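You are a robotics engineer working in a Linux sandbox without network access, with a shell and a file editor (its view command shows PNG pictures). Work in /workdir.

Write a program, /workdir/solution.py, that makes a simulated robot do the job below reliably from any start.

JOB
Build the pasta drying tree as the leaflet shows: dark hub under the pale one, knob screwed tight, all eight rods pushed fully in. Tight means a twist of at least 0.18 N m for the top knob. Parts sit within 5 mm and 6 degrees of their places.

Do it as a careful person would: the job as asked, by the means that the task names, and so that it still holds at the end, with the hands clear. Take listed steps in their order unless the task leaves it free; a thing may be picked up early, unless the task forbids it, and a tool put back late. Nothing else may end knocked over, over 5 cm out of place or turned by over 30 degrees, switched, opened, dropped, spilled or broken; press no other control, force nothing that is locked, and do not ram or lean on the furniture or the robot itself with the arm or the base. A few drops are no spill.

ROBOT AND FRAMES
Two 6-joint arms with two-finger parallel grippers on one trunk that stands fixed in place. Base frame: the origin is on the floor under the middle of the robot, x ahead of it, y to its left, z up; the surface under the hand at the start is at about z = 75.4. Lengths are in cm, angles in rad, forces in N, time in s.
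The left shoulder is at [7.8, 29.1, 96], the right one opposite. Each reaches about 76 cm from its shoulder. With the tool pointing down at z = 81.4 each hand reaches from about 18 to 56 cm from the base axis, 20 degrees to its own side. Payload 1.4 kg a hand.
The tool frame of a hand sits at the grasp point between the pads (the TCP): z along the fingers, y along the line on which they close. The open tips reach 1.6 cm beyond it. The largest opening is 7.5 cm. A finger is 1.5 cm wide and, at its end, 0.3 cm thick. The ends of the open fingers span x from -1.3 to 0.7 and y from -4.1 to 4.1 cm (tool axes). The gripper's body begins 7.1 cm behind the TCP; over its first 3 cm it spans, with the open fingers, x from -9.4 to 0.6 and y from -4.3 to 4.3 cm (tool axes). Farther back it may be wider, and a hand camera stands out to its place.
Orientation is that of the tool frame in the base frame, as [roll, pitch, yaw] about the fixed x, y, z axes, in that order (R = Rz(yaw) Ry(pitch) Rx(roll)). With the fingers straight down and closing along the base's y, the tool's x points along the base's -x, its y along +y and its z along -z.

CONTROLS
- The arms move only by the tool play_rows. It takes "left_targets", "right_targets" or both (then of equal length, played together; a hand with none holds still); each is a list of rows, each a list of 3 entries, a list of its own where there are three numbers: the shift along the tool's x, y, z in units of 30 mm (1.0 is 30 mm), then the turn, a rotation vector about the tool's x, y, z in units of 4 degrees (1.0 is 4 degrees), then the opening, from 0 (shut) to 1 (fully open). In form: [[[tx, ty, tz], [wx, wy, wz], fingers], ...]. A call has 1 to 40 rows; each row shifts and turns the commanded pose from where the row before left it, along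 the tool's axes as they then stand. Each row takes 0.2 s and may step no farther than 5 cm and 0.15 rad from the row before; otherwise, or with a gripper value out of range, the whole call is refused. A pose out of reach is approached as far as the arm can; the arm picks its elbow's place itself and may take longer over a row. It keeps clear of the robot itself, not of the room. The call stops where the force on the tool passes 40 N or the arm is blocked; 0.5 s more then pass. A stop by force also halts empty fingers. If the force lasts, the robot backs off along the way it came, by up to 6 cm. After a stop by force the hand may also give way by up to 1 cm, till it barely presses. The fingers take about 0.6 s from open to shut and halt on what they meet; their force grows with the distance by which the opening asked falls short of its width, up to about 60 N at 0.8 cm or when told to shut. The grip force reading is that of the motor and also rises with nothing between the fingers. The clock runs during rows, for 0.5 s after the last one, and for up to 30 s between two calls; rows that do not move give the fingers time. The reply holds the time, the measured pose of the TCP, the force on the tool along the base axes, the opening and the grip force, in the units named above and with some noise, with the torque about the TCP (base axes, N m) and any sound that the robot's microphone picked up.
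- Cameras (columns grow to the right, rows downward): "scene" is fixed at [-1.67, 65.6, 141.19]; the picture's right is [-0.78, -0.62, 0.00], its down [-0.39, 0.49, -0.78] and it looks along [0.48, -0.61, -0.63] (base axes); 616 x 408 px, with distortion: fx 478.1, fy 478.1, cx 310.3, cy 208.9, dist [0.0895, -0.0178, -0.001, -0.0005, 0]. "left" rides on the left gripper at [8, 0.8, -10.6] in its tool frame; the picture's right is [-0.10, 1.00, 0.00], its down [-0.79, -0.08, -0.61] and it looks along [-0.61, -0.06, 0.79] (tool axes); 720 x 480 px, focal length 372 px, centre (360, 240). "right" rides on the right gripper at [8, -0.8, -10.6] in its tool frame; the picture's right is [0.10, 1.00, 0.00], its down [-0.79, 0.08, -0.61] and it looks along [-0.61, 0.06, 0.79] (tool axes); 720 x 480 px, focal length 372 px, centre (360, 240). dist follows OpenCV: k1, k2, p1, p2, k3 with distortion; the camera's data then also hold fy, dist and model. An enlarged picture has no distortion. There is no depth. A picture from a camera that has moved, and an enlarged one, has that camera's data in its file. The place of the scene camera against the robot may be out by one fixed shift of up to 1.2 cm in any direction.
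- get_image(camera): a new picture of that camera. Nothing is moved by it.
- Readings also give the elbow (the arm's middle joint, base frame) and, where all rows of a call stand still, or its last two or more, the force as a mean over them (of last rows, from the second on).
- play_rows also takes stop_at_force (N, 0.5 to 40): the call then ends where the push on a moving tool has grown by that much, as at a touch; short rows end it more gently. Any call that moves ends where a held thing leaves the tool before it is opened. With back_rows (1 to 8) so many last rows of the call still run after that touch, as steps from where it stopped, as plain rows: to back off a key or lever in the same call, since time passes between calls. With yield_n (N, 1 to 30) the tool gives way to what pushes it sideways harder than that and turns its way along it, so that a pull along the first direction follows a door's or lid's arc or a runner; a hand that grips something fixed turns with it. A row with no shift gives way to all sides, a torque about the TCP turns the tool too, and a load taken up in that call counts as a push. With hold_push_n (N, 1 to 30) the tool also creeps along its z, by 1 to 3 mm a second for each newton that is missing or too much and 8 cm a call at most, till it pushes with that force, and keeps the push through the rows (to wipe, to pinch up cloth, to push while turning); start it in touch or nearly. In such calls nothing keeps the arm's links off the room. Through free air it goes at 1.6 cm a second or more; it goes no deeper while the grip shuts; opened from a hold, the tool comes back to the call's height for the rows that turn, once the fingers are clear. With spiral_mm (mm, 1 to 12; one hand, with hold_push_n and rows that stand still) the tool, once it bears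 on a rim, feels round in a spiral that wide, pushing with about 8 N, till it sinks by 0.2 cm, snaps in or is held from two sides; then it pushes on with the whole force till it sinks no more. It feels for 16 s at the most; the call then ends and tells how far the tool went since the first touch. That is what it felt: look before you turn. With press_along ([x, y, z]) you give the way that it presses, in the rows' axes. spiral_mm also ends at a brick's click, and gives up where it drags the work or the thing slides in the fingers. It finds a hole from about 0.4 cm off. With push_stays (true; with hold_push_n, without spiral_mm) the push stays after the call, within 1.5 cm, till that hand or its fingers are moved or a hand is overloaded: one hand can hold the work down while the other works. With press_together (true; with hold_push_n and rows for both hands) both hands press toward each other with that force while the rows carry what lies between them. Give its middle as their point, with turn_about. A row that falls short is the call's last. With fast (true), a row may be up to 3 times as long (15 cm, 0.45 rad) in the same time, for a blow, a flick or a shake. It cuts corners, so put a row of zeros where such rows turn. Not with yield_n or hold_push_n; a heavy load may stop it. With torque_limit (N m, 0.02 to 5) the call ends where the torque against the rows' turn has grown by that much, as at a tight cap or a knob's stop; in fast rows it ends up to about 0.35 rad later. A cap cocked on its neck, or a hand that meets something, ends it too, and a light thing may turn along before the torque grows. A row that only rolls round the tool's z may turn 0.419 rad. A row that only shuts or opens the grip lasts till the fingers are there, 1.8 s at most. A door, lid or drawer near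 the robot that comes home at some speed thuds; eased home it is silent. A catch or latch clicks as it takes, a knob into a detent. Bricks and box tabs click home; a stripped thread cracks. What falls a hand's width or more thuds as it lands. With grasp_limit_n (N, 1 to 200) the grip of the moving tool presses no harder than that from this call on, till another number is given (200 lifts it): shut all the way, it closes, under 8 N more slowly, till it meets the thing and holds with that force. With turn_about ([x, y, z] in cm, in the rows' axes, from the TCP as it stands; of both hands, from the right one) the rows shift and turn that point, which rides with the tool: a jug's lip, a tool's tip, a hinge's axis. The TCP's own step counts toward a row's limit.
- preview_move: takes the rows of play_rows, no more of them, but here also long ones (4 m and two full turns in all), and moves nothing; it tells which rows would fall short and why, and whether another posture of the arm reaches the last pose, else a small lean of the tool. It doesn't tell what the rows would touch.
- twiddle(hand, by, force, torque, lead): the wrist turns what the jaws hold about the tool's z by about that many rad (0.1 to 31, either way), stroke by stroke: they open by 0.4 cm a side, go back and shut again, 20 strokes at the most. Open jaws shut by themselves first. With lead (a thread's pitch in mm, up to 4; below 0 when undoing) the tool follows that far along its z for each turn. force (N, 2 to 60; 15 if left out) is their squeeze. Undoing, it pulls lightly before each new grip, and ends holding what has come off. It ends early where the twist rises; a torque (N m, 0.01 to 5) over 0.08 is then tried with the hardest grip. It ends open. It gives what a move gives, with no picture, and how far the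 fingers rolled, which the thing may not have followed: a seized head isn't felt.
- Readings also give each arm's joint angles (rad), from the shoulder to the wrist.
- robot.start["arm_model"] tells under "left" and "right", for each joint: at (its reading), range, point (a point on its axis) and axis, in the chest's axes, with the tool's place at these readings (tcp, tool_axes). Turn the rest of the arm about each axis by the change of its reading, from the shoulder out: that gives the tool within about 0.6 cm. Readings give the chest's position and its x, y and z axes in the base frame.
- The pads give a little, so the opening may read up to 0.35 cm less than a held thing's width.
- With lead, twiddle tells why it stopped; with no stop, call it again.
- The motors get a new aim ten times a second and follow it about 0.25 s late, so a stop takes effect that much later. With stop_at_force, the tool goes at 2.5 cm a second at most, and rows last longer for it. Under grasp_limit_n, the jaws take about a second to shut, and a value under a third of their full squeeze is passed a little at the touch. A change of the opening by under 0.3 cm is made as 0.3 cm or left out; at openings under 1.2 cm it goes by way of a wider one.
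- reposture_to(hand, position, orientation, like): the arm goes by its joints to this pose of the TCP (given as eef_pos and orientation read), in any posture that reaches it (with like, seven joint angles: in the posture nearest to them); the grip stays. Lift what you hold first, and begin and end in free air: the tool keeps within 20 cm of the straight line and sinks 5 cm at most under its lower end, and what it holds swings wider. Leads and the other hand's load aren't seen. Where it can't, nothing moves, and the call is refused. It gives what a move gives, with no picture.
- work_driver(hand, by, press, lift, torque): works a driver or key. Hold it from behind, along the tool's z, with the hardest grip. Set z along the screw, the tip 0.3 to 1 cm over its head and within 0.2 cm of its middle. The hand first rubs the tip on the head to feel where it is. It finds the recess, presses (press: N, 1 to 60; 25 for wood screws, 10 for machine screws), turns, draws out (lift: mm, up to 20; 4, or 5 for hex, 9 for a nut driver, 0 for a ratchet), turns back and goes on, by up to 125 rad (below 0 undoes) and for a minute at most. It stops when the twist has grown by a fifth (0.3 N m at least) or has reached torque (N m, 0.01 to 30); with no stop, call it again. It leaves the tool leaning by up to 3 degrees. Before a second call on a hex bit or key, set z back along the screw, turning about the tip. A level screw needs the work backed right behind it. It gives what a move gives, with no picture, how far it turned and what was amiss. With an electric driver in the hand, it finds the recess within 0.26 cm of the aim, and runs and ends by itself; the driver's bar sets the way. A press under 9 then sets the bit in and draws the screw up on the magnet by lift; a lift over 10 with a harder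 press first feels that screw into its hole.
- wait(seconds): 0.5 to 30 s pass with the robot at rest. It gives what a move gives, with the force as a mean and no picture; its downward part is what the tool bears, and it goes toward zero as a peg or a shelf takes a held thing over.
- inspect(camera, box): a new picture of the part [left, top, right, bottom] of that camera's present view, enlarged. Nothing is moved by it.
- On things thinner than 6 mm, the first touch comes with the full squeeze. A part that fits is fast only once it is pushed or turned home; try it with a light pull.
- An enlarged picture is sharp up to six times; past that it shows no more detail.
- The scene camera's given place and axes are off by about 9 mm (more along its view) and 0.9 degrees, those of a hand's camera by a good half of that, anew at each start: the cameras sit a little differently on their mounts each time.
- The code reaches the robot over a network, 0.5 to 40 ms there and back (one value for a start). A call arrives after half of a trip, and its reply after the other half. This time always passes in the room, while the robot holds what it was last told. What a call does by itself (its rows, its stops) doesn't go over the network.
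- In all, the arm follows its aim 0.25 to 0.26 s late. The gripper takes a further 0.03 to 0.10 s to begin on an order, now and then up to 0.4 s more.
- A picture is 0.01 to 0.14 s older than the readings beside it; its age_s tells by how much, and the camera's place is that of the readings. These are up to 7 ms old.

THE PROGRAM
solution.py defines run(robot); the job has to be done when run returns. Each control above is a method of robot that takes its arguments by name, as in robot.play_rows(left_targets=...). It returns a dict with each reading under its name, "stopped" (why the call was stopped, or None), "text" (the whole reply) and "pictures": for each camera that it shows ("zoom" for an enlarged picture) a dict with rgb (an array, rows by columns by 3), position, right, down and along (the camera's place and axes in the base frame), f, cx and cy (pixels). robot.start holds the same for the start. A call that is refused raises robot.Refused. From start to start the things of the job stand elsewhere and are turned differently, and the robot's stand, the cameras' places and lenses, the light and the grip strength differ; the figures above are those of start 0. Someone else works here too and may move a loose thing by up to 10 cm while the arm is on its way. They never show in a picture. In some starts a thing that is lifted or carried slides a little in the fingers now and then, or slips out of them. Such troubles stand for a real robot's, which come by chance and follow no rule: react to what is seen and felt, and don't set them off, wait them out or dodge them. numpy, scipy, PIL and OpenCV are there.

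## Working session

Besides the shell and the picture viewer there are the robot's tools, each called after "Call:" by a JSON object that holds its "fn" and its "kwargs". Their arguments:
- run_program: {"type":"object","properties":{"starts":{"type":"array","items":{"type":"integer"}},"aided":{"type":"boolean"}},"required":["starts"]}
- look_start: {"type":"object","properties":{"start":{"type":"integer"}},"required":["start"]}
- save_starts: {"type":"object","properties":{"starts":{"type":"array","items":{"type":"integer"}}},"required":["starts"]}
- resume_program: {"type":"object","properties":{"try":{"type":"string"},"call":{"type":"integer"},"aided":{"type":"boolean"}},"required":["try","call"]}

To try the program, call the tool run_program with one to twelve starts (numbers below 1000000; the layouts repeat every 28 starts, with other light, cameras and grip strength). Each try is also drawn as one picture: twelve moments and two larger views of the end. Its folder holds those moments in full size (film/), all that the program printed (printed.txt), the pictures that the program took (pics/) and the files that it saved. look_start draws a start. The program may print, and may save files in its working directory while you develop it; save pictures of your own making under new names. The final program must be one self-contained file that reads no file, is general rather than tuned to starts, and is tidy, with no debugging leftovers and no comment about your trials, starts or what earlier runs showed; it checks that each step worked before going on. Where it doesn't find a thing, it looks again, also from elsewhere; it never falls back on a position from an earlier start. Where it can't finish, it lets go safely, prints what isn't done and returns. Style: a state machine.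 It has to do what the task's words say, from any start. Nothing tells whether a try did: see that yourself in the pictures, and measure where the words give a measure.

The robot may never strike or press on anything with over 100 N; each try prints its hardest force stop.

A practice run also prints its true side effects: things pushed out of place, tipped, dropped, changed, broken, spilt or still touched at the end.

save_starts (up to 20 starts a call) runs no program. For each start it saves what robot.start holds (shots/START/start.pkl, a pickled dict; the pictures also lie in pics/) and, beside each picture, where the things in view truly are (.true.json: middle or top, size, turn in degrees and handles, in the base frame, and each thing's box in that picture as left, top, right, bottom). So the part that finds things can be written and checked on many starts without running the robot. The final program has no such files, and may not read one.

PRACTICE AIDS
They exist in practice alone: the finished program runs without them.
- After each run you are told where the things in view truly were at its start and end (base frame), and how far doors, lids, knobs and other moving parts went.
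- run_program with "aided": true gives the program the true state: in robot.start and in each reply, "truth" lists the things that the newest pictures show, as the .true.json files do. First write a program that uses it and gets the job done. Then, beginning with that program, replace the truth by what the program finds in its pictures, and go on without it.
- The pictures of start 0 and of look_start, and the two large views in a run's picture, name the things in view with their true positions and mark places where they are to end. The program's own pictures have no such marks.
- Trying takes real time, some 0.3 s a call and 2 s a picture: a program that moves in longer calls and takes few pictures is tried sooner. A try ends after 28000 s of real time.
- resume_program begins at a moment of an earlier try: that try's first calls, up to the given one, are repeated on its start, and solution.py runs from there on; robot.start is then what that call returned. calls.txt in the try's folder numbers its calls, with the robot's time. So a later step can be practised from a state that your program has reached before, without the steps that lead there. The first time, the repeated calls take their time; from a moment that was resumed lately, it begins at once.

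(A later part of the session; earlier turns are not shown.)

```bash
cd /workdir && cat src/f_arm.py src/g_look.py
```

```text
# ---------------------------------------------------------------- driving the arms

FRICTION = np.array([0.17, 0.33, 0.25, 0.25, 0.27, 0.2]) * DEG
STIFFNESS = np.array([8000.0, 8000.0, 8000.0, 1000.0, 1000.0, 1000.0])
WIGGLE = (1.5, 1.5, -1.3, -1.3, 0.0)
TREMBLE = (*np.repeat([-2.7, 2.2, -1.8, 1.45, -1.15, 0.85, -0.6], 2), 0.0)


class Trouble(Exception):
    """A step did not work."""


def read_posture(reply, side):
    """The joint angles, sharpened by the finer reading of the tool's pose."""
    q = np.delete(reply[side + "_joint angles"], 2)
    T = pose(Rotation.from_euler("xyz", reply[side + "_orientation"]).as_matrix(), reply[side + "_eef_pos"])
    trust = np.array([0.04, 0.04, 0.04, 0.8, 0.8, 0.8])
    J = jacobian(side, q) * trust[:, None]
    return q + np.linalg.solve(J.T @ J + np.eye(6), J.T @ (trust * offset(fk(side, q), T)))


class Arm(Hand):
    """One arm: what it was last told, how far friction makes its joints trail that, and what it holds."""

    def __init__(self, rig, side):
        super().__init__(rig.belief, side, read_posture(rig.reply, side))
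        self.rig, self.aimed, self.opening, self.held = rig, self.q.copy(), 1.0, None
        self.bias = np.zeros(6)
        self.mount = true_mount(side, rig.reply["pictures"][side])
        self.rest = ik(side, pose(aim(0, 25), (27, -31 * SIDE[side], 101)))

    def reading(self, name):
        return np.array(self.rig.reply[f"{self.side}_{name}"])

    def balls(self, q, gap=None):
        hand = hand_balls(round(self.gap if gap is None else gap, 1))
        return np.vstack([placed(self.at(q), hand), arm_balls(self.side, q)])

    def bulk(self, q):
        load = [placed(self.at(q) @ self.held.local, self.held.shape.balls)] if self.held else []
        return np.vstack([self.balls(q)] + load)

    def clearance(self, busy=()):
        """The arm's clearance as a function of its posture: from the other arm too, also at its `busy` postures."""
        other = self.rig.other(self)
        balls = np.vstack([other.balls(other.q)] + [other.balls(q, OPENING) for q in busy])
        read = np.vstack([read_balls(other.side, q) for q in (other.q, *busy)])
        room = self.rig.room([self.held], balls)
        return lambda q: min(room.clearance(self.bulk(q)), own_room(self.side, q) + 1.0,
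                             space_between(read_balls(self.side, q), read) + 2.0)

    def rows(self, commands):
        poses = [fk(self.side, q) for q in (self.aimed, *commands)]
        steps = [offset(a, b) for a, b in zip(poses, poses[1:])]
        return [[(d[:3] / 3).tolist(), (d[3:] / (4 * DEG)).tolist(), self.opening] for d in steps]

    def relax(self, done=False):
        """Commands the arm to be where it is, unless the robot has done so by itself."""
        q, T = self.q.copy(), fk(self.side, self.q)
        if not done:
            self.rig.call("reposture_to", hand=self.side, position=T[:3, 3].tolist(), like=np.insert(q, 2, 0).tolist(),
                          orientation=Rotation.from_matrix(T[:3, :3]).as_euler("xyz").tolist())
        self.aimed = q

    def play(self, commands, **options):
        self.rig.play({self: commands}, **options)

    def strain(self, q, force, point, torque=np.zeros(3)):
        """How far the soft joints have to be commanded beyond q to exert a force at a point and a torque (N cm)."""
        _, points, axes = chain(self.side, self.true_angles(q))
        return (cross(axes, point - apply(self.end_errors()[0], points)) @ force + axes @ torque) / STIFFNESS

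    def command(self, q):
        """What holds the arm and its load at q."""
        if self.held is None:
            return q + self.bias
        return q + self.bias + self.strain(q, self.held.kind.weight * UP, apply(self.at(q) @ self.held.local, self.held.kind.middle))

    def led(self, postures):
        """Commands that lead each moving joint by as much as it will trail."""
        lead, last, commands = np.clip(self.aimed - self.command(self.q), -FRICTION, FRICTION), self.q, []
        for q in postures:
            moves = np.abs(q - last) > 0.1 * DEG
            lead, last = np.where(moves, np.sign(q - last) * FRICTION, lead), np.where(moves, q, last)
            commands.append(self.command(last) + lead)
        return commands

    def shaken(self, command, pattern):
        """A tremble about a command that frees the joints from friction and hardly moves the TCP."""
        J = jacobian(self.side, command)[:3]
        swing = min((FRICTION * (1, *signs) for signs in itertools.product((1, -1), repeat=5)), key=lambda d: norm(J @ d))
        return [command + k * swing for k in pattern]

    def paced(self, corners):
        """Rows along straight lines between postures, slow at both ends."""
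        rows = [corners[0]]
        for a, b in zip(corners, corners[1:]):
            t, length = 0.0, travel(a, b)
            while t < length:
                speed = np.abs(jacobian(self.side, rows[-1]) @ (b - a) / length)
                step = min(3.6 / norm(speed[:3]), 0.115 / (norm(speed[3:]) + 1e-9), 6.0)
                t = min(length, t + min(step, 1.5 + 0.6 * t, 0.7 + 0.5 * (length - t)))
                rows.append(a + (b - a) * t / length)
        return rows[1:] or corners[-1:]

    def postures(self, poses):
        postures = [self.posture(T) for T in poses]
        if any(q is None for q in postures):
            raise Trouble(f"a place is out of the {self.side} arm's reach")
        return postures

    def slide(self, T, step=1.2):
        """Goes to T in a straight line."""
        self.play(self.led(self.postures(between(self.T, T, step))))

    def settle(self, T, point=(0, 0, 0), within=0.15):
        """Comes to rest at T, till that point of the tool's frame is so near its place."""
        for _ in range(3):
            *way, q = self.postures(between(self.T, T))
            self.play([self.command(p) for p in way] + self.shaken(self.command(q), TREMBLE))
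            if norm(offset(self.T, T)[:3]) > 0.9:
                raise Trouble(f"something is in the {self.side} hand's way")
            self.bias = self.bias + 0.6 * (q - self.q)
            if norm(apply(self.T, point) - apply(T, point)) < within:
                break

    def go(self, goal, margin=2.0):
        """Goes to a posture by a way that keeps clear of everything."""
        corners = route(self.q, goal, self.rest, self.clearance(), margin, self.rig.rng)
        if corners is None:
            raise Trouble(f"no clear way for the {self.side} arm")
        self.bias = self.bias * math.exp(-travel(self.q, goal) / 20)
        self.play(self.led(self.paced(corners)))

    def open_to(self, gap):
        self.opening = min(1.0, gap / OPENING)
        self.play([self.aimed])

    def shut(self, newtons=200):
        self.opening = 0.0
        self.play([self.aimed], grasp_limit_n=newtons)


class Rig:
    """The robot with its cameras, and the things that it knows of."""

    def __init__(self, robot):
        self.robot, self.reply, self.belief = robot, robot.start, Belief()
        self.rng, self.failures = self.belief.rng, 0
        self.arms = [Arm(self, side) for side in SIDE]
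        self.left, self.right = self.arms
        self.tripod = Frame(self.belief, "scene camera")
        self.tripod.put(None, given_pose(robot.start["pictures"]["scene"]), 1.0, 0.7)
        self.surroundings = surroundings_shape()
        self.board = Frame(self.belief, "board", board_shape())
        self.base, self.post = Part(self.belief, "base", BASE), Part(self.belief, "post", POST)
        self.hubs = [Part(self.belief, "dark hub", DARK_HUB), Part(self.belief, "pale hub", PALE_HUB)]
        self.knob = Part(self.belief, "knob", KNOB)
        self.rods = [Part(self.belief, f"rod {k + 1}", ROD) for k in range(8)]
        self.parts = [self.base, self.post, *self.hubs, self.knob, *self.rods]

    @property
    def things(self):
        return [t for t in (self.board, *self.parts) if t.known]

    def other(self, arm):
        return self.left if arm is self.right else self.right

    def whim(self):
        """A random cost that makes other choices likely once a step has failed."""
        return 0.4 * min(self.failures, 4) * self.rng.random()

    def call(self, control, **arguments):
        try:
            self.reply = getattr(self.robot, control)(**arguments)
        except self.robot.Refused as refusal:
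            raise Trouble(f"the robot refused: {refusal}")
        for arm in self.arms:
            arm.turn_to(read_posture(self.reply, arm.side))
            arm.gap = float(arm.reading("finger_gap"))

    def play(self, commands, **options):
        """Plays each arm's list of commanded postures, one a row."""
        for i in range(0, max(map(len, commands.values())), 40):
            rows = {arm.side + "_targets": arm.rows(postures[i:i + 40]) for arm, postures in commands.items()}
            self.call("play_rows", **rows, **options)
            for arm, postures in commands.items():
                arm.aimed = postures[i:i + 40][-1]
            why = self.reply["stopped"] or ("out of reach" in self.reply["text"] and "a place was out of reach")
            if why:
                for arm in commands:
                    arm.relax("commanded pose is now the measured one" in self.reply["text"])
                raise Trouble(f"a move was cut short: {why}")

    def in_reach(self, commands):
        rows = {arm.side + "_targets": arm.rows(postures) for arm, postures in commands.items()}
        return "fall short" not in self.robot.preview_move(**rows)["text"]

    def clutter(self, but):
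        return Room([(t.shape, t.T) for t in self.things if t is not but])

    def room(self, but, balls=()):
        shapes = [(t.shape, t.T) for t in self.things if t not in but]
        return Room(shapes + [(self.surroundings, self.board.T)] if shapes else [], balls)

    def view(self, arm, picture=None, around=()):
        """A picture from an arm's camera or (None) the scene's, enlarged around some points if given."""
        name = arm.side if arm else "scene"
        frame, mount = (arm, arm.mount) if arm else (self.tripod, np.eye(4))
        if len(around):
            first = self.robot.start["pictures"][name]
            P, size = apply(inv(frame.T @ mount), around), np.array(first["rgb"].shape[1::-1])
            uv = ((first["cx"], first["cy"]) + first["f"] * P[:, :2] / np.maximum(P[:, 2:], 1)).clip(0, size)
            half = size * np.clip(((np.ptp(uv, axis=0) + 30) / size).max(), 0.25, 1) / 2
            middle = ((uv.min(0) + uv.max(0)) / 2).clip(half, size - half)
            picture = self.robot.inspect(camera=name, box=[*map(float, middle - half), *map(float, middle + half)])
            picture = picture["pictures"]["zoom"]
        elif picture is None:
            picture = self.robot.get_image(camera=name)["pictures"][name]
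        return View(picture, frame, mount, np.vstack([a.balls(a.q) for a in self.arms if a is not arm]))


# ---------------------------------------------------------------- finding things

BOARD_TONE, TONE_DOUBT = np.array([4.8, -0.17, 0.04]), np.array([0.3, 0.11, 0.035])
SEEN, MISSED = 0.55, 0.4
WHOLE_TABLE = (-24, 28, -50, 50)
LOOKOUTS = [(x, y, 0.0) for x in (-6, 16) for y in (-38, -22, -7, 7, 22, 38)]


class Scout(Rig):
    """Keeps the belief true by looking."""

    def rough_boards(self, views):
        """Likely poses of the board, best first: where the pictures are blue, with wood all round."""
        points, blue, out = level(grid(0, 128, -64, 64, 1.0), BOARD_Z), np.zeros(128 * 128, np.float32), []
        for view in views:
            warmth = view.tones(points)[:, 1]
            blue += view.sees(points, []) * (1.0 * (warmth < -0.06) - (warmth > 0.15))
        for yaw in np.arange(-90, 90, 3) * DEG:
            beyond = (np.abs(grid(-46, 47, -46, 47, 1.0) @ rz(yaw)[:2, :2]) - (16, 38)).max(1).reshape(93, 93)
            pattern = np.select([beyond < -6, beyond < 0, beyond < 4], [0.3, 1.0, -1.5]).astype(np.float32)
            score = cv2.filter2D(blue.reshape(128, 128), -1, pattern, borderType=cv2.BORDER_CONSTANT)
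            tops = np.flatnonzero(score >= cv2.dilate(score, np.ones((9, 9))))
            out += [(score.flat[i], pose(rz(yaw), points[i])) for i in tops if score.flat[i] > 0.5 * score.max() > 0]
        return [T for _, T in sorted(out, key=lambda pair: -pair[0])]

    def fit_board(self, views, guess):
        """Fits the board, with the rods on their racks and the post in its stand. Returns how many views agree."""
        self.board.put(None, guess, (2.5, 2.5, 0.4), (0.05, 0.05, 3))
        self.post.put(self.board, STAND, 0.05, 0.5)
        for rod, notch in zip(self.rods, NOTCHES):
            rod.put(self.board, notch, (0.02, 0.04, 0.3), 0.15 * rod.kind.turns)
        fitted = []
        for view in views + views:
            if view not in fitted:
                fit = Fit(self.belief, view, self.things)
                fit.search(fit.things, count=5, rounds=3 * bool(fitted))
                if sum(fit.found.values()) > 120 and fit.overall > 0.75:
                    fit.commit()
                    fitted.append(view)
                else:
                    fit.undo()
        return len(fitted)

    def find_board(self, views):
        x, cov = self.belief.x, self.belief.cov
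        for guess in self.rough_boards(views)[:6]:
            self.belief.x, self.belief.cov = x.copy(), cov.copy()
            if self.fit_board(views, guess) == len(views):
                return True
        self.belief.x, self.belief.cov = x, cov
        for thing in self.things:
            thing.anchor = None
        return False

    def examine(self, view, *targets):
        """Fits a picture; what it plainly does not show as believed is left out. Returns the targets seen."""
        fit = Fit(self.belief, view, self.things)
        groups = [[t] for t in targets if t in fit.things]
        support = fit.search(*groups or [fit.things])
        if fit.sought and not fit.clean:
            x, cov, wider = self.belief.x, self.belief.cov.copy(), fit.anew()
            view.frame.loosen(0.5, 0.6)
            if wider.search(fit.things, *groups, rounds=1) > support + 3 + 0.04 * sum(fit.sought.values()):
                fit = wider
            else:
                self.belief.x, self.belief.cov = x, cov
        shares = {t: fit.share(t) for t in fit.things if fit.sought.get(t, 0) >= 10}
        doubted = [t for t, share in shares.items() if share < MISSED]
        if doubted:
            fit.things, fit.others = [t for t in fit.things if t not in doubted], doubted
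            fit.refine((2, 1.2, 1))
        if fit.gain is None or fit.cost > 150:
            fit.undo()
            return []
        fit.commit()
        return [t for t in targets if shares.get(t, 0) > SEEN]

    def likeness(self, view, part, points):
        """How much the picture has the part's colour at these points; the board serves as the measure."""
        if part.kind.colour is None:
            return np.ones(len(points))
        samples = apply(self.board.T, level(grid(-14, 15, -36, 37, 2.0), 0.05))
        samples = samples[view.sees(samples, self.things)]
        measure = np.median(view.tones(samples), axis=0) if len(samples) > 20 else BOARD_TONE
        return np.exp(-0.5 * np.square((view.tones(points) - measure - part.kind.colour) / TONE_DOUBT).sum(1))

    def ground(self, xy):
        """The height of what lies under these places, in the board's frame."""
        z = np.where((np.abs(xy) < (16, 38)).all(1), 0.0, -BOARD_THICK)
        return np.where(norm(xy - self.base.local[:2, 3]) < 8.8, 2.6, z) if self.base.known else z

    def set_down(self, part, local):
        """Believes the part to be about there: flat on the ground, unless it may lean on something."""
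        part.put(self.board, local, 0.02, 0.1)
        raised = placed(part.T, part.shape.balls) + (0, 0, 1.0, 0.4)
        flat = np.ptp(self.ground(apply(local, part.shape.corners)[:, :2])) == 0 and self.clutter(part).clearance(raised) > 0.3
        if flat or part is self.base:
            part.loosen((0.5, 0.5, 0.03), (0.3, 0.3, 10), part.place)
        else:
            part.loosen(0.5, 12, part.place)

    def candidates(self, view, part, area):
        """Poses on the board or the table at which the part would look much like the picture, best first."""
        xy, board, into, out = grid(*area, 0.35), self.board.T, inv(view.T), []
        ground = self.ground(xy)
        for height, rests in itertools.groupby(part.kind.rests, lambda R: np.ptp(part.shape.corners @ R[2]).round(1) / 2):
            rests, places = list(rests), level(xy, ground + height)
            like = self.likeness(view, part, apply(board, places + (0, 0, 0.5 * height)))
            keep = np.flatnonzero(like > 0.2)
            keep = keep[view.sees(apply(board, places[keep] + (0, 0, height)), self.things)]
            tiles = np.floor((xy[keep] - area[::2]) / 3) @ (1000, 1)
            for tile in np.unique(tiles):
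                cells = keep[tiles == tile]
                uv = view.pixels(apply(into @ board, places[cells]))
                centre = norm(uv - uv.mean(0)).argmin()
                poses = [pose(R, places[cells[centre]] - R @ part.kind.middle) for R in rests]
                outlines = view.outline([(part.shape, board @ T) for T in poses], self.things, 5.0)
                for R, (_, at, normals) in zip(rests, outlines):
                    if len(at) > 9:
                        score = view.match(at, normals, uv - uv[centre]) / (len(at) + 10) + 0.15 * like[cells]
                        out.append((score.max(), pose(R, places[cells[score.argmax()]] - R @ part.kind.middle)))
        return [T for _, T in sorted(out, key=lambda pair: -pair[0])]

    def spot(self, view, part, area=WHOLE_TABLE, not_at=(), bar=SEEN):
        """Seeks a part whose place is not known in an area (x, x, y, y) of the board's frame."""
        part.anchor, tried, best = None, [], (bar, None)
        others, room = self.things, self.clutter(part)
        middle = apply(self.board.T, (np.mean(area[:2]), np.mean(area[2:]), 0))
        coarse = view if area is WHOLE_TABLE else view.shrunk(13 * norm(middle - view.T[:3, 3]))
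        for T in self.candidates(coarse, part, area):
            place = apply(T, part.kind.middle)
            near = [R for p, R in tried if norm(place - p) < 2]
            if len(tried) > 19:
                break
            if len(near) > 11 or sum(R[2] @ T[2, :3] > 0.9 for R in near) > 3 or any(norm(place - p) < 2 for p in not_at):
                continue
            self.set_down(part, T)
            if room.clearance(placed(part.T, part.shape.balls)) < -1.0:
                continue
            tried.append((place, T[:3, :3]))
            rough, fit = Fit(self.belief, coarse, [part], others), Fit(self.belief, view, [part], others)
            rough.refine((4, 2.5, 1.5))
            fit.refine((2, 1.2, 1))
            merit = fit.found.get(part, 0) / (fit.sought.get(part, 0) + 5) - 0.005 * fit.cost
            balls = placed(part.T, part.shape.balls)
            if merit > best[0] and room.clearance(balls) > -0.6 and self.likeness(view, part, balls[:, :3]).mean() > 0.15:
                best = (merit, part.local)
            fit.undo()
        part.anchor = None
        if best[1] is not None:
            self.set_down(part, best[1])
            self.examine(view, part)
        return part.known

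    def look(self, arm, *targets, around=None):
        """Examines a picture that is enlarged around these points, or else around the targets."""
        if around is None:
            around = [corner for t in targets for corner in apply(t.T, 1.2 * t.shape.corners)]
        return self.examine(self.view(arm, around=around), *targets)

    def vantage(self, arm, points, distance, dip=50, but=(), busy=(), across=np.zeros(3)):
        """A posture from which the arm's camera sees these points well, looking down by about `dip` degrees."""
        middle, clearance, now, options = points.mean(0), arm.clearance(busy), arm.q, []
        ahead = math.atan2(*(middle - arm.foot[:3, 3])[1::-1]) / DEG
        ray = np.array([0.0, -math.sin(17 * DEG), math.cos(17 * DEG)])
        for turn, more, farther, roll in itertools.product(range(-75, 76, 15), range(-30, 31, 10), (0, 4, 9, 16), (0, -35, 35)):
            R = rz((ahead + turn) * DEG) @ ry((dip + more + 90) * DEG) @ rz((90 + roll) * DEG) @ rx(-17 * DEG)
            T = pose(R, middle - R @ ray * (distance + farther)) @ inv(arm.mount)
            cost = (turn / 60) ** 2 + (more / 20) ** 2 + farther / 6 + abs(roll) / 60 + 4 * (R @ ray @ across) ** 2
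            if all(norm(T[:3, 3] - tried) > 7 for tried in but):
                options.append((cost + self.whim(), T))
        best, things, other = (np.inf, None), self.things, self.other(arm)
        for cost, T in sorted(options, key=lambda option: option[0]):
            q = arm.posture(T, 0.06) if cost < best[0] else None
            if q is not None and clearance(q) > 2.0:
                arm.q = q
                view = View(self.robot.start["pictures"][arm.side], arm, arm.mount, other.balls(other.q))
                toward = points + 0.1 * (view.T[:3, 3] - points)
                best = min(best, (cost + 8 * (1 - view.sees(toward, things).mean()), q), key=lambda pair: pair[0])
                arm.q = now
        if best[1] is None:
            raise Trouble(f"the {arm.side} camera has no place to look from")
        return best[1]

    def watch(self, points, distance, dip, **wishes):
        """Brings the camera that is best placed for it to look at these points; returns its arm."""
        for arm in sorted(self.arms, key=lambda a: (a.held is not None, norm(points.mean(0) - a.foot[:3, 3]))):
            with contextlib.suppress(Trouble):
                self.make_way(arm, level(points, 8.0))
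                arm.go(self.vantage(arm, points, distance, dip, **wishes))
                return arm
        raise Trouble("no camera has a place to look from")

    def make_way(self, arm, balls):
        """Sends the other arm to rest if it is idle and near these balls."""
        other = self.other(arm)
        if other.opening > 0 and travel(other.q, other.rest) > 3 and space_between(other.balls(other.q), balls) < 5:
            other.go(other.rest)

    def confirm(self, part):
        """Finds a loose part anew from nearby, which also shows how it is turned."""
        x, y, _ = part.place
        middle = apply(part.T, COLLAR_TOP * UP if part is self.base else part.kind.middle)
        points = apply(part.T, part.shape.balls[:, :3]) if part.shape.slender else middle + box(-2, 2, -2, 2, -1, 1)
        arm = self.watch(points, 30 if part is self.post else 21, 60)
        self.look(arm)
        around = np.vstack([points, middle + box(-4, 4, -4, 4, -2, 2)])
        return self.spot(self.view(arm, around=around), part, (x - 3, x + 3, y - 3, y + 3))

    def seek(self, part):
        """Searches for a loose part, from the places nearest to where it was last."""
        last, wrong = np.zeros(3) if part.last is None else apply(inv(self.board.T) @ part.last, part.kind.middle), []
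        for place in [*self.arms, None, *sorted(LOOKOUTS, key=lambda p: norm(p - last))]:
            try:
                eye = self.watch(apply(self.board.T, place + box(-5, 5, -5, 5, 0, 1)), 30, 65) if type(place) is tuple else place
                view = self.view(eye)
                self.examine(view)
                if self.spot(view, part, not_at=wrong, bar=0.5):
                    guess = part.place
                    if self.confirm(part):
                        return
                    wrong.append(guess)
            except Trouble:
                part.anchor = None
        raise Trouble(f"the {part.name} is nowhere to be seen")
```

```bash
cd /workdir && cat src/h_grip.py src/i_fit.py src/j_knob.py
```

```text
# ---------------------------------------------------------------- choosing grips, taking and releasing

STANDOFF, JAW_ROOM, HOVER = 4.5, 1.9, 3.0
NOTHING = (np.inf, None)


def cheaper(*choices):
    return min(choices, key=lambda choice: choice[0])


def cheapest(options, whole_cost):
    """The best (cost, result) of some (least cost, option) pairs; a whole cost is worked out only where it matters."""
    best = NOTHING
    for least, option in sorted(options, key=lambda pair: pair[0]):
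        if least >= best[0]:
            break
        best = cheaper(best, whole_cost(least, option))
    return best


def cramp(q):
    return 0.08 / (leeway(q) + 0.02) if leeway(q) > 0.02 else np.inf


def jaw_gap(part):
    return min(OPENING, part.kind.width + JAW_ROOM)


def ease(arm, room, poses, gap):
    """What it costs the hand to be at these poses: infinite where it does not get there or touches something."""
    cost = 0.0
    for T in poses:
        q = arm.posture(T, 0.04)
        if q is None:
            return np.inf
        balls = arm.balls(q, gap)
        balls[:, 3] += np.minimum(0.05 * norm(balls[:, :3] - T[:3, 3]), 0.8) / (1 + arm.rig.failures)
        clear = min(room.clearance(balls), own_room(arm.side, q))
        if clear < 0.05:
            return np.inf
        cost = max(cost, cramp(q) + 0.1 / (min(clear, 1.0) + 0.1))
    return cost


class Station:
    """A pose at which a part is taken or left, the way out of it, and what each grip costs there."""

    def __init__(self, rig, part, T, lift):
        self.rig, self.part, self.T, self.lift = rig, part, T, lift
        self.room, self.options, self.choices = rig.room([part]), {}, {}

    def toll(self, arm, tool, q):
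        """What this sort of station adds to the cost of a tool pose."""
        return 0.0

    def cost(self, arm, tool):
        cost = ease(arm, self.room, [tool, moved(tool, self.lift), tool @ shift(z=-STANDOFF)], jaw_gap(self.part))
        return cost + self.toll(arm, tool, arm.posture(tool)) if cost < np.inf else cost

    def spins(self, arm, grip):
        """(least cost, spin) for the part's symmetries under which the arm reaches the grip."""
        key = arm, grip.tobytes()
        if key not in self.options:
            self.options[key] = []
            for spin, tool in zip(self.part.kind.spins, self.T @ self.part.kind.spins @ grip):
                q = arm.posture(tool, 0.04) if tool[2, 2] < 0.5 else None
                if q is not None:
                    self.options[key].append((cramp(q) + self.toll(arm, tool, q), spin))
        return self.options[key]

    def least(self, arm, grip):
        return min((cost for cost, _ in self.spins(arm, grip)), default=np.inf)

    def best(self, arm, grip):
        key = arm, grip.tobytes()
        if key not in self.choices:
            self.choices[key] = cheapest(self.spins(arm, grip), lambda _, spin: (self.cost(arm, self.T @ spin @ grip), spin))
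        return self.choices[key]


class Resting(Station):
    """A station at which the part lies loose, so that the jaws should close level."""

    def toll(self, arm, tool, q):
        return 5 * tool[2, 1] ** 2 if abs(tool[2, 1]) < 0.55 else np.inf


def link(holds, *stations):
    """The best (cost, (arm, grip)) of some (cost, arm, grip) holds that serves at all these stations."""
    def total(cost, arm, grip, price):
        for station in stations:
            cost += price(station, arm, grip) if cost < np.inf else 0.0
        return cost

    options = [(total(*hold, Station.least), hold) for hold in holds]
    return cheapest(options, lambda _, hold: (total(*hold, lambda s, a, g: s.best(a, g)[0]), hold[1:]))


class Handler(Scout):
    """Takes parts and lets them go."""

    def holds(self, part):
        return [(cost + self.whim(), arm, grip) for arm in self.arms for cost, grip in part.kind.grips]

    def source(self, part):
        return Resting(self, part, part.T, UP * (6.0 if part is self.post else 2.0))

    def stopovers(self, part):
        """Free places on the board or the table at which the part could lie, in no order."""
        room = self.clutter(part)
        for _ in range(1500):
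            R = part.kind.rests[self.rng.integers(len(part.kind.rests))]
            xy = apply(inv(self.board.T), self.rng.uniform((27, -25, BOARD_Z), (55, 25, BOARD_Z)))[:2]
            local = pose(R, (*xy, np.ptp(part.shape.corners @ R[2]) / 2) - R @ part.kind.middle)
            under = self.ground((apply(local, part.shape.corners)[:, None, :2] + square(0.8)).reshape(-1, 2))
            wide = level(level(placed(local, part.shape.balls)[:, :2], 2.6), 2.5)
            if np.ptp(under) == 0 and room.clearance(placed(self.board.T, wide)) > 0:
                yield Resting(self, part, self.board.T @ moved(local, under[0] * UP), 2.0 * UP)

    def detour(self, part, holds, target, *sources):
        """The best (arm, grip) hold and stopover for getting a part to its target with a change of grip."""
        best = NOTHING
        first = [hold for hold in holds if all(s.best(*hold[1:])[0] < np.inf for s in sources)]
        second = [hold for hold in self.holds(part) if target.best(*hold[1:])[0] < np.inf]
        for count, stopover in enumerate(self.stopovers(part)):
            if best[0] < 1.5 + count / 10:
                break
            cost, hold = link(first, stopover, *sources)
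            if cost < best[0]:
                best = cheaper(best, (cost + min(link(second, stopover, target)[0], 15.0), (hold, stopover)))
        if best is NOTHING:
            raise Trouble(f"no grip gets the {part.name} to its place")
        return best[1]

    def bring(self, arm, T):
        """Moves a hand to a pose, with the other arm out of the way."""
        q, = arm.postures([T])
        self.make_way(arm, arm.bulk(q))
        arm.go(q)

    def grip_holds(self, arm, part):
        return abs(arm.gap - part.kind.width + 0.1) < 0.35

    def stand_before(self, arm, part, grip):
        arm.open_to(jaw_gap(part))
        self.bring(arm, part.T @ grip @ shift(z=-STANDOFF))

    def clasp(self, arm, part, grip, newtons=200):
        arm.settle(part.T @ grip, within=0.3)
        arm.shut(newtons)
        if not self.grip_holds(arm, part):
            raise Trouble(f"the fingers missed the {part.name}")

    def take(self, arm, part, grip):
        """Grips the part where the hand's camera shows it."""
        self.stand_before(arm, part, grip)
        if not part.begun:
            part.loosen((0.3, 0.3, 0.03), (0.3, 0.3, 2), part.place)
        if not self.look(arm, part, around=[]):
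            part.lose()
            raise Trouble(f"the {part.name} is not where it was")
        self.clasp(arm, part, grip)
        part.hand_over(arm, 0.15, 1.5)
        arm.held = part

    def check_grip(self, arm, *others):
        """Finds the held part anew, as it may have slid or turned between the fingers."""
        part = arm.held
        for wider in (1, 2.5):
            part.loosen((0.9 * wider, 0.03, 0.9 * wider), (0.5, 5.0 * wider, 0.5), np.zeros(3))
            if self.grip_holds(arm, part) and part in self.look(arm, part, *others, around=[]):
                return
        raise Trouble(f"the {part.name} is not seen in the hand")

    def let_go(self, arm, gap):
        """Opens the hand without a jerk."""
        arm.play([arm.command(arm.q)])
        arm.open_to(gap)

    def draw_back(self, arm):
        """Draws the hand back along its fingers, as far as the arm allows."""
        postures = (arm.posture(T) for T in between(arm.T, arm.T @ shift(z=-STANDOFF), 1.2))
        arm.play(arm.led([arm.q, *itertools.takewhile(lambda q: q is not None, postures)]))

    def release(self, arm, parent, cm, degrees):
        part, arm.held = arm.held, None
        part.hand_over(parent, cm, degrees)
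        self.let_go(arm, jaw_gap(part))
        self.draw_back(arm)

    def lay_down(self, arm, stopover):
        part = arm.held
        part.rename_axes(inv(stopover.best(arm, inv(part.local))[1]))
        self.bring(arm, moved(stopover.T, stopover.lift) @ inv(part.local))
        with contextlib.suppress(Trouble):
            self.check_grip(arm)
        arm.settle(moved(stopover.T, 0.4 * UP) @ inv(part.local), within=0.3)
        arm.slide(moved(stopover.T, -0.25 * UP) @ inv(part.local), 0.3)
        self.release(arm, self.board, 0.3, 3)
        self.set_down(part, inv(self.board.T) @ stopover.T)


# ---------------------------------------------------------------- fitting one part to another

TOLERATED_DOUBTS = (0.1, 0.13, 0.2)


def patch(T, half, heights):
    """Points round the z axis of T."""
    return apply(T, np.vstack([level(square(half), z) for z in heights]))


class Fitter(Handler):
    """Lines a held part up with its seat, pushes it home and checks how it sits."""

    def tool_for(self, part, height):
        """The tool's pose that has the held part so far out of its seat."""
        return part.home @ shift(z=height) @ inv(part.local)

    def mouth(self, part):
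        return part.home @ shift(*part.kind.tip) @ shift(z=part.depth)

    def dip(self, part):
        """How steeply a camera best looks down on the part's seat, in degrees."""
        return {POST: 35, ROD: 60}.get(part.kind, 0)

    def sway(self, degrees=0.5):
        """Allows for the play of the post in its socket and for a nudge of the base."""
        self.base.loosen((0.1, 0.1, 0), (0, 0, 0.5))
        if self.post.fitted:
            self.post.loosen(0.01, (degrees, degrees, 0.7))

    def spring_back(self):
        """Believes the post upright again, as it is when nothing touches the tree."""
        if self.post.fitted:
            self.post.put(self.base, self.post.seat, (0.03, 0.03, 0.1), (0.3, 0.3, 1.5))
        self.sway()

    def approach(self, arm, part, tolerated):
        """Moves the part's tip to just before the mouth of its seat. Returns whether the cameras agree on that."""
        for _ in range(4):
            goal = self.tool_for(part, part.depth + 0.6)
            arm.settle(goal, apply(part.local, part.kind.tip))
            seen, around = self.look(arm, part, part.host, around=[]), patch(self.mouth(part), 2.5, (-4, 5))
            seen += self.look(self.other(arm), part, part.host, around=around)
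            if norm(part.doubt()) > TOLERATED_DOUBTS[0]:
                seen += self.look(None, part, part.host, around=around)
            if len(set(seen)) < 2:
                break
            if norm(offset(goal, self.tool_for(part, part.depth + 0.6))[:3]) < 0.25:
                return norm(part.doubt()) < tolerated
        return False

    def align(self, arm, part):
        """Lines the part up before its seat; the other hand's camera watches, from another side if doubt remains."""
        helper, seated, tried = self.other(arm), self.tool_for(part, 0.0), []
        busy = arm.postures([seated, self.tool_for(part, part.depth / 2), seated @ shift(z=-STANDOFF)])
        across, found = self.mouth(part)[:3, 3] - (arm.T @ arm.mount)[:3, 3], False
        for tolerated in TOLERATED_DOUBTS:
            with contextlib.suppress(Trouble):
                points = patch(self.mouth(part), 1.5, (-1, 2))
                helper.go(self.vantage(helper, points, 18, self.dip(part), but=tried, busy=busy, across=unit(across)))
                tried.append(helper.T[:3, 3])
            found |= part.host in self.look(helper, part.host, part, around=patch(self.mouth(part), 3, (-7, 7)))
            if found and self.approach(arm, part, tolerated):
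                return
            across = part.doubt()
        raise Trouble(f"the {part.name} could not be lined up")

    def feed(self, arm, part, newtons, step, until=-0.2):
        """Feeds the part along its seat's axis to a height, with up to that much force where it sticks."""
        force, axis = 0.0, part.home[:3, 2]
        for _ in range(40):
            height = part.height
            q, = arm.postures([self.tool_for(part, max(height - step, -0.3))])
            arm.play(arm.shaken(arm.command(q) + arm.strain(q, -force * axis, part.tip), WIGGLE))
            stuck = height - part.height < step / 3
            if part.height < until or stuck and force >= newtons:
                break
            force = force + 1.5 if stuck else max(0.0, force - 1.5)
        arm.play([arm.command(arm.q)])

    def back_out(self, arm, part):
        """Draws a held part that is at its seat out of it."""
        x, y, z = offset(part.home, part.T)[:3]
        if math.hypot(x, y) < 2.0 and -1.0 < z < part.depth + HOVER - 0.5:
            arm.slide(moved(arm.T, (part.depth + HOVER - z) * part.home[:3, 2]), 0.6)

    def seen_in_seat(self, part):
        """Looks whether the part is in its seat, and how far out of it it stands."""
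        height, tried = np.clip(part.height, 0, part.depth) if part.known else 0.5, []
        self.spring_back()
        for _ in range(2):
            part.put(part.host, part.seat @ shift(z=height), (0.03, 0.03, 0.5), 0.7 * part.kind.turns)
            ends = part.shape.corners[:, 2]
            points = patch(part.T, 1.8, (ends.min() - 1.0, ends.max() + 0.5))
            eye = self.watch(points, max(19.0, 1.4 * np.ptp(ends)), self.dip(part), but=tried, across=part.T[:3, 2])
            tried.append(eye.T[:3, 3])
            around = np.vstack([points, patch(self.mouth(part), 4, (-6, 1))])
            if part in self.look(eye, part.host, part, around=around) and part.doubt_of_height() < 0.2:
                return True
        part.lose()
        return False


# ---------------------------------------------------------------- screwing the knob down

TIGHT = 0.3
KNOB_RISE, THREAD_TURNS, MOST_TURNS = 0.6, 6.0, 11.0
ROW_TURN = 7.5


def knob_grip(azimuth, tilt):
    """The tool's pose in the frame of the knob on its stud, in degrees."""
    return pose(rz(azimuth * DEG)) @ pinch(tilt, 0.2, 0.6)


class Screwer(Fitter):
    """Turns the knob stroke by stroke, with the hand swinging round the post."""

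    turns = 0.0

    def sweep(self, arm, tilt):
        """The longest clockwise run of grips on the knob that the hand can go through."""
        ahead = math.atan2(*-apply(inv(self.knob.T), arm.foot[:3, 3])[1::-1]) / DEG
        room, gap = self.room([self.knob]), jaw_gap(self.knob)
        grips = [knob_grip(ahead + turn, tilt) for turn in np.arange(130, -131, -ROW_TURN)]
        runs = itertools.groupby(grips, lambda grip: ease(arm, room, [self.knob.T @ grip], gap) < 1.1)
        return max((list(run) for fine, run in runs if fine), key=len, default=[])[:19]

    def reach_for_knob(self, arm, grip):
        """Stands the open hand before the knob and finds the top of the tree from there."""
        self.stand_before(arm, self.knob, grip)
        self.see_top(arm)

    def see_top(self, arm):
        if not self.look(arm, self.knob, *self.hubs, around=[]):
            raise Trouble("the top of the tree is not where it was")

    def swing(self, arm, grips, newtons=0.0):
        """Takes the hand through these grips on the knob, bearing down with that force."""
        postures = arm.postures([self.knob.T @ grip for grip in grips])
        commands = [c + arm.strain(q, -newtons * UP, self.knob.T[:3, 3]) for c, q in zip(arm.led(postures), postures)]
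        arm.play(commands + commands[-1:])

    def stroke(self, arm, grips):
        """Turns the knob through these grips, in short steps near the end. Returns how many it has left over."""
        self.clasp(arm, self.knob, grips[0], 42 if self.turns < THREAD_TURNS + 1.5 else 60)
        left, firm = grips[1:], 0
        while left and firm < 2:
            count = 1 if firm else 2 if self.turns > THREAD_TURNS - 1 else 6
            self.swing(arm, left[:count], 1.5)
            self.turns += len(left[:count]) * ROW_TURN / 360
            left, firm = left[count:], firm + 1 if arm.reading("torque")[2] > TIGHT else 0
        self.let_go(arm, jaw_gap(self.knob))
        return len(left), firm >= 2

    def screw_down(self):
        sweeps = [(arm, self.sweep(arm, tilt)) for arm in self.arms for tilt in range(46, 92, 6)]
        arm, grips = max(sweeps, key=lambda sweep: len(sweep[1]) - 3 * self.whim())
        if len(grips) < 5:
            raise Trouble("no hand has room to turn the knob")
        self.other(arm).go(self.other(arm).rest)
        now = len(grips) // 2
        self.reach_for_knob(arm, grips[now])
        arm.slide(self.knob.T @ grips[now])
        for count in itertools.count():
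            self.swing(arm, grips[now::-1])
            left, tight = self.stroke(arm, grips)
            now = len(grips) - 1 - left
            if tight or count % 3 == 0 or self.turns > THREAD_TURNS:
                self.base.loosen((0.1, 0.1, 0), (0, 0, 5 if self.turns > THREAD_TURNS - 1 else 0.5))
                height = KNOB_RISE * max(0.0, 1 - self.turns / THREAD_TURNS)
                self.knob.put(self.post, self.knob.seat @ shift(z=height), (0.02, 0.02, 0.15), 0.5 * self.knob.kind.turns)
                self.sway()
                self.see_top(arm)
            if tight:
                return self.draw_back(arm)
            if self.turns > MOST_TURNS:
                self.turns = 0.0
                raise Trouble("the knob turns and turns")
```

```bash
cd /workdir && cat src/k_rods.py src/l_job.py
```

```text
# ---------------------------------------------------------------- pressing the rods in

HOLES = [pose(rz(k * 90 * DEG)) @ pose(ry(90 * DEG), (HUB_HALF - HOLE_DEPTH + ROD_HALF, 0, 0)) for k in range(4)]
LEAST_PUSH, USUAL_PUSH, MOST_PUSH = 14, 18, 26
UNREAD_GIVE = 0.045


class Socket(Station):
    """A rod's hole. A grip there has to bear the push, and to leave the other hand room to hold the knob against it."""

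    def __init__(self, rig, rod, T, lift):
        super().__init__(rig, rod, T, lift)
        self.push = -T[:3, 2], apply(T, rod.kind.tip)
        self.counter = T[:3, 2] * rod.host.seat[2, 3] / rig.knob.seat[2, 3], rig.knob.T[:3, 3]
        self.braces = {arm: sorted(self.knob_holds(rig.other(arm)), key=lambda brace: brace[0]) for arm in rig.arms}

    def burden(self, arm, q, load):
        """What it costs to exert a (force, point) load for each newton of push, and the posture to command for it."""
        wind = arm.strain(q, *load)
        return np.abs(wind).max() / DEG + cramp(q + USUAL_PUSH * wind) / 2, q + USUAL_PUSH * wind

    def knob_holds(self, holder):
        """For each way to hold the knob: its cost, its grip, the arm's bulk and its bulk as commanded."""
        knob, gap = self.rig.knob, jaw_gap(self.rig.knob)
        room = self.rig.room([self.part, knob], placed(self.T, self.part.shape.balls))
        for grip in itertools.starmap(knob_grip, itertools.product(range(0, 360, 6), range(46, 92, 9))):
            poses = [knob.T @ grip, knob.T @ grip @ shift(z=-STANDOFF)]
            cost = ease(holder, room, poses, gap) + self.rig.whim()
            if cost < np.inf:
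                postures = holder.postures(poses)
                burden, wound = self.burden(holder, postures[0], self.counter)
                bulk = np.vstack([holder.balls(q, gap) for q in postures])
                yield cost + burden, (grip, bulk, read_balls(holder.side, wound))

    def brace(self, arm, q):
        """The best (cost, grip) by which the other hand holds the knob while this arm pushes at q."""
        bulk, read = arm.balls(q, jaw_gap(self.part)), read_balls(arm.side, self.burden(arm, q, self.push)[1])

        def whole_cost(cost, option):
            grip, other_bulk, other_read = option
            space = min(space_between(read, other_read) + 0.5, space_between(bulk, other_bulk) - 1.5)
            return (cost + 0.4 * max(0.0, 2.0 - space), grip) if space > 0 else NOTHING
        return cheapest(self.braces[arm], whole_cost)

    def toll(self, arm, tool, q):
        return self.burden(arm, q, self.push)[0] + self.braces[arm][0][0] if self.braces[arm] else np.inf

    def cost(self, arm, tool):
        cost = super().cost(arm, tool)
        return cost + self.brace(arm, arm.posture(tool))[0] - self.braces[arm][0][0] if cost < np.inf else cost


class Presser(Screwer):
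    """Presses a rod home while the other hand holds the knob, since the tree would tip under the push."""

    push_limit = USUAL_PUSH

    def target(self, part):
        sort = Socket if part.kind is ROD else Station
        return sort(self, part, part.home, part.home[:3, 2] * (part.depth + HOVER))

    def next_rod(self):
        """Gives a loose rod the next hole: those of the dark hub first, far ones before near ones."""
        used = [rod for rod in self.rods if rod.fitted]
        hub = self.hubs[len(used) // 4]
        holes = [T for T in HOLES if not any(rod.host is hub and np.array_equal(rod.seat, T) for rod in used)]
        hole = max(holes, key=lambda T: (hub.T @ T)[0, 2])
        loose = {rod: rod.T[1, 3] - hub.T[1, 3] if rod.known else 0.0 for rod in self.rods if rod not in used}
        side = (hub.T @ hole)[1, 2] + 0.2 * np.sign(list(loose.values())).sum()
        rod = min(loose, key=lambda rod: (loose[rod] * side <= 0, abs(loose[rod])))
        rod.assign(hub, hole, HOLE_DEPTH)
        return rod

    def squeeze(self, arm, rod, socket):
        """Pushes harder and harder, against the other hand, till the rod is home. Returns how far out it stays."""
        holder = self.other(arm)
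        held, start, force, left = holder.q.copy(), holder.T[:3, 3], 0, np.inf

        def ramp(end, rows):
            q, = arm.postures([self.tool_for(rod, rod.height - 0.2 * (end > 0))])
            forces = [*np.linspace(force, end, rows + 1)[1:], end, end]
            return {a: [a.command(p) + f * a.strain(p, *load) for f in forces]
                    for a, p, load in ((arm, q, socket.push), (holder, held, socket.counter))}

        while force < self.push_limit and self.in_reach(ramp(force + 2, 3)):
            self.play(ramp(force + 2, 3))
            force, before, yielded = force + 2, left, holder.T[:3, 3] - start
            left = rod.height + yielded @ socket.push[0] + UNREAD_GIVE * force
            if norm(yielded) > 1.8 or force >= LEAST_PUSH + 6 * self.failures and left < 0.4 and before - left < 0.08:
                break
        self.play(ramp(0, force // 2 + 2))
        return left

    def press(self, arm, rod):
        holder, socket = self.other(arm), self.target(rod)
        _, grip = socket.brace(arm, arm.postures([self.tool_for(rod, 0.0)])[0])
        if grip is None:
            raise Trouble("the other hand has no room to hold the knob")
        self.feed(arm, rod, 1.5, 0.5, until=0.75)
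        self.sway(1.5)
        self.reach_for_knob(holder, grip)
        self.clasp(holder, self.knob, grip)
        self.sway()
        self.see_top(holder)
        left = self.squeeze(arm, rod, socket)
        if left > 0.4:
            self.push_limit = MOST_PUSH
        if left > 1.3:
            self.back_out(arm, rod)
            raise Trouble(f"the {rod.name} does not go into its hole")
        self.let_go(holder, jaw_gap(self.knob))
        self.release(arm, rod.host, 0.1, 1)
        self.draw_back(holder)


# ---------------------------------------------------------------- the job

State = enum.Enum("State", "SURVEY CHOOSE LOCATE GRASP REGRIP PRESENT INSERT SCREW VERIFY RECOVER FINISH DONE")
PATIENCE = 60
SURVEY_POSES = [(27, 31, 101, 0, 25), (25, 22, 108, 0, 40), (26, 36, 105, 20, 25), (28, 26, 104, -15, 15)]


class Job(Presser):
    """The state machine: each state is the method of its name, and returns the state that follows."""

    def __init__(self, robot):
        super().__init__(robot)
        self.post.assign(self.base, shift(z=COLLAR_TOP - SOCKET_DEPTH), SOCKET_DEPTH)
        for k, hub in enumerate(self.hubs):
            bottom = SHOULDER + k * HUB_THICK
            hub.assign(self.post, pose(rz(k * 45 * DEG), (0, 0, bottom + HUB_THICK / 2)), STUD_TOP - bottom)
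        self.knob.assign(self.post, shift(z=SPIGOT_TOP + KNOB_HALF), STUD_TOP - SPIGOT_TOP)
        self.part, self.steps, self.retries, self.tight = None, 0, 0, False

    @property
    def arm(self):
        """The arm that holds a part, if any does."""
        return next((arm for arm in self.arms if arm.held), None)

    def run(self, state=State.SURVEY):
        while state is not State.DONE:
            self.steps += 1
            if self.steps > PATIENCE:
                state = State.FINISH
            try:
                state = getattr(self, state.name.lower())()
            except (Trouble, ValueError, np.linalg.LinAlgError) as trouble:
                print(f"{state.name}: {trouble}")
                self.failures += 1
                self.retries += 1
                state = State.DONE if state is State.FINISH else State.RECOVER

    def survey(self):
        """Finds the board, and the loose parts as far as they show from afar."""
        x, y, z, azimuth, tilt = SURVEY_POSES[self.failures % len(SURVEY_POSES)]
        for arm in self.arms:
            arm.relax()
        for arm in self.arms:
            arm.go(ik(arm.side, pose(aim(azimuth * SIDE[arm.side], tilt), (x, -y * SIDE[arm.side], z))))
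        views = [self.view(eye) for eye in (None, *self.arms)]
        if not self.find_board(views):
            raise Trouble("the board is not seen")
        for part in (self.base, *self.hubs, self.knob):
            any(self.spot(view, part, bar=0.5) for view in views[:0:-1])
        self.steps = self.failures = 0
        return State.CHOOSE

    def choose(self):
        """Picks the next part in the leaflet's order, and what has to be done with it."""
        todo = [part for part in self.parts if not part.fitted]
        if not self.board.known:
            return State.SURVEY
        if not todo:
            return State.FINISH
        if todo[0].kind is not ROD:
            self.part = todo[0]
        else:
            self.part = next((rod for rod in todo if rod.host), None) or self.next_rod()
        if self.arm and self.arm.held is self.part:
            return State.PRESENT if self.retries < 3 else State.REGRIP
        if self.part.begun:
            return State.SCREW if self.part is self.knob else State.GRASP
        return State.LOCATE

    def locate(self):
        """Makes sure where a loose part lies; one that was lost at its seat may have dropped into it."""
        part = self.part
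        if part.known and part in (self.base, self.knob):
            part.last = part.T
            self.confirm(part)
        elif not part.known and part.host and part.last is not None:
            if norm(offset(part.home, part.last)[:3]) < part.depth + HOVER + 2 and self.seen_in_seat(part):
                return State.VERIFY
        if not part.known:
            self.seek(part)
        if part is not self.base:
            return State.GRASP
        if part.last is not None:
            part.rename_axes(max(part.kind.spins, key=lambda spin: np.trace((inv(part.last) @ part.T @ spin)[:3, :3])))
        part.fitted = True
        return State.CHOOSE

    def grasp(self):
        """Takes the part by a grip that also serves at its seat, or else at a stopover."""
        part, self.retries = self.part, 0
        holds, target = self.holds(part), self.target(part)
        source = target if part.begun else self.source(part)
        _, hold = link(holds, *dict.fromkeys((source, target)))
        arm, grip = hold or self.detour(part, holds, target, source)[0]
        self.take(arm, part, source.best(arm, grip)[1] @ grip)
        if source is target:
            return State.INSERT
        arm.slide(moved(arm.T, source.lift), 0.8)
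        return State.PRESENT

    def regrip(self):
        """Lays the held part down where it can be taken by a better grip."""
        arm = self.arm
        self.lay_down(arm, self.detour(arm.held, [(0.0, arm, inv(arm.held.local))], self.target(arm.held))[1])
        return State.CHOOSE

    def present(self):
        """Carries the part to its seat and lines it up there."""
        arm, part = self.arm, self.part
        self.check_grip(arm)
        target = self.target(part)
        _, spin = target.best(arm, inv(part.local))
        if spin is None:
            return State.REGRIP
        part.rename_axes(inv(spin))
        before = part.local
        self.bring(arm, self.tool_for(part, part.depth + HOVER))
        self.sway()
        self.check_grip(arm, part.host)
        if norm(offset(before, part.local)[:3]) > 0.7 and target.cost(arm, target.T @ inv(part.local)) == np.inf:
            raise Trouble(f"the {part.name} has slid in the fingers")
        self.align(arm, part)
        return State.INSERT

    def insert(self):
        arm, part = self.arm, self.part
        if part.kind is ROD:
            self.press(arm, part)
        else:
            rest = KNOB_RISE * (part is self.knob)
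            self.feed(arm, part, 3.0 if rest else 4.5, 0.5 if rest else 0.9)
            if part.height > rest + 0.35:
                raise Trouble(f"the {part.name} sticks {part.height:.1f} cm short of its seat")
            self.release(arm, part.host, 0.05, 1)
        self.seen_in_seat(part)
        return State.VERIFY

    def screw(self):
        self.screw_down()
        self.tight = True
        self.seen_in_seat(self.knob)
        return State.VERIFY

    def verify(self):
        """Judges how the part was seen to sit."""
        part = self.part
        if not part.known:
            raise Trouble(f"the {part.name} is not in its seat")
        if part is self.knob and not self.tight:
            return State.SCREW
        if part.height > (0.2 if part.kind is ROD else 0.35) + 0.05 * min(self.failures, 3):
            raise Trouble(f"the {part.name} stands {part.height:.2f} cm out of its seat")
        part.put(part.host, part.seat, (0.02, 0.02, 0.1), 0.7 * part.kind.turns)
        part.fitted, self.steps, self.failures = True, 0, 0
        print(f"the {part.name} is in its place")
        return State.CHOOSE

    def recover(self):
        """Frees both hands, and makes sure that the tree still stands where it did."""
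        self.free_hands()
        if self.base.fitted:
            self.spring_back()
            self.base.loosen((0.3, 0.3, 0), (0, 0, 2))
            if not any(self.look(eye, self.base) for eye in (*self.arms, None)):
                self.base.lose()
        return State.CHOOSE

    def free_hands(self):
        """Backs a held part out of its seat, opens the empty hands and sends them to rest."""
        self.call("wait", seconds=1.0)
        for arm in sorted(self.arms, key=lambda a: a.held is None):
            if arm.held and not self.grip_holds(arm, arm.held):
                arm.held.lose()
                arm.held = None
            if not arm.held and arm.opening == 0:
                arm.open_to(arm.gap + JAW_ROOM)
            with contextlib.suppress(Trouble):
                arm.relax()
                if arm.held and arm.held.host.known:
                    self.back_out(arm, arm.held)
                elif arm.clearance()(arm.q) < 1.5:
                    self.draw_back(arm)
        for arm in self.arms:
            if not arm.held:
                with contextlib.suppress(Trouble):
                    arm.go(arm.rest)

    def finish(self):
        """Lays down what is still held, takes the hands away and tells what is not done."""
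        todo = [part.name for part in self.parts if not part.fitted]
        print("not in place: " + ", ".join(todo) if todo else "the tree is built")
        self.free_hands()
        if self.arm:
            arm = self.arm
            spots = (s for s in self.stopovers(arm.held) if s.best(arm, inv(arm.held.local))[0] < np.inf)
            for stopover in itertools.islice(spots, 1):
                self.lay_down(arm, stopover)
                arm.go(arm.rest)
        return State.DONE


def run(robot):
    Job(robot).run()
```

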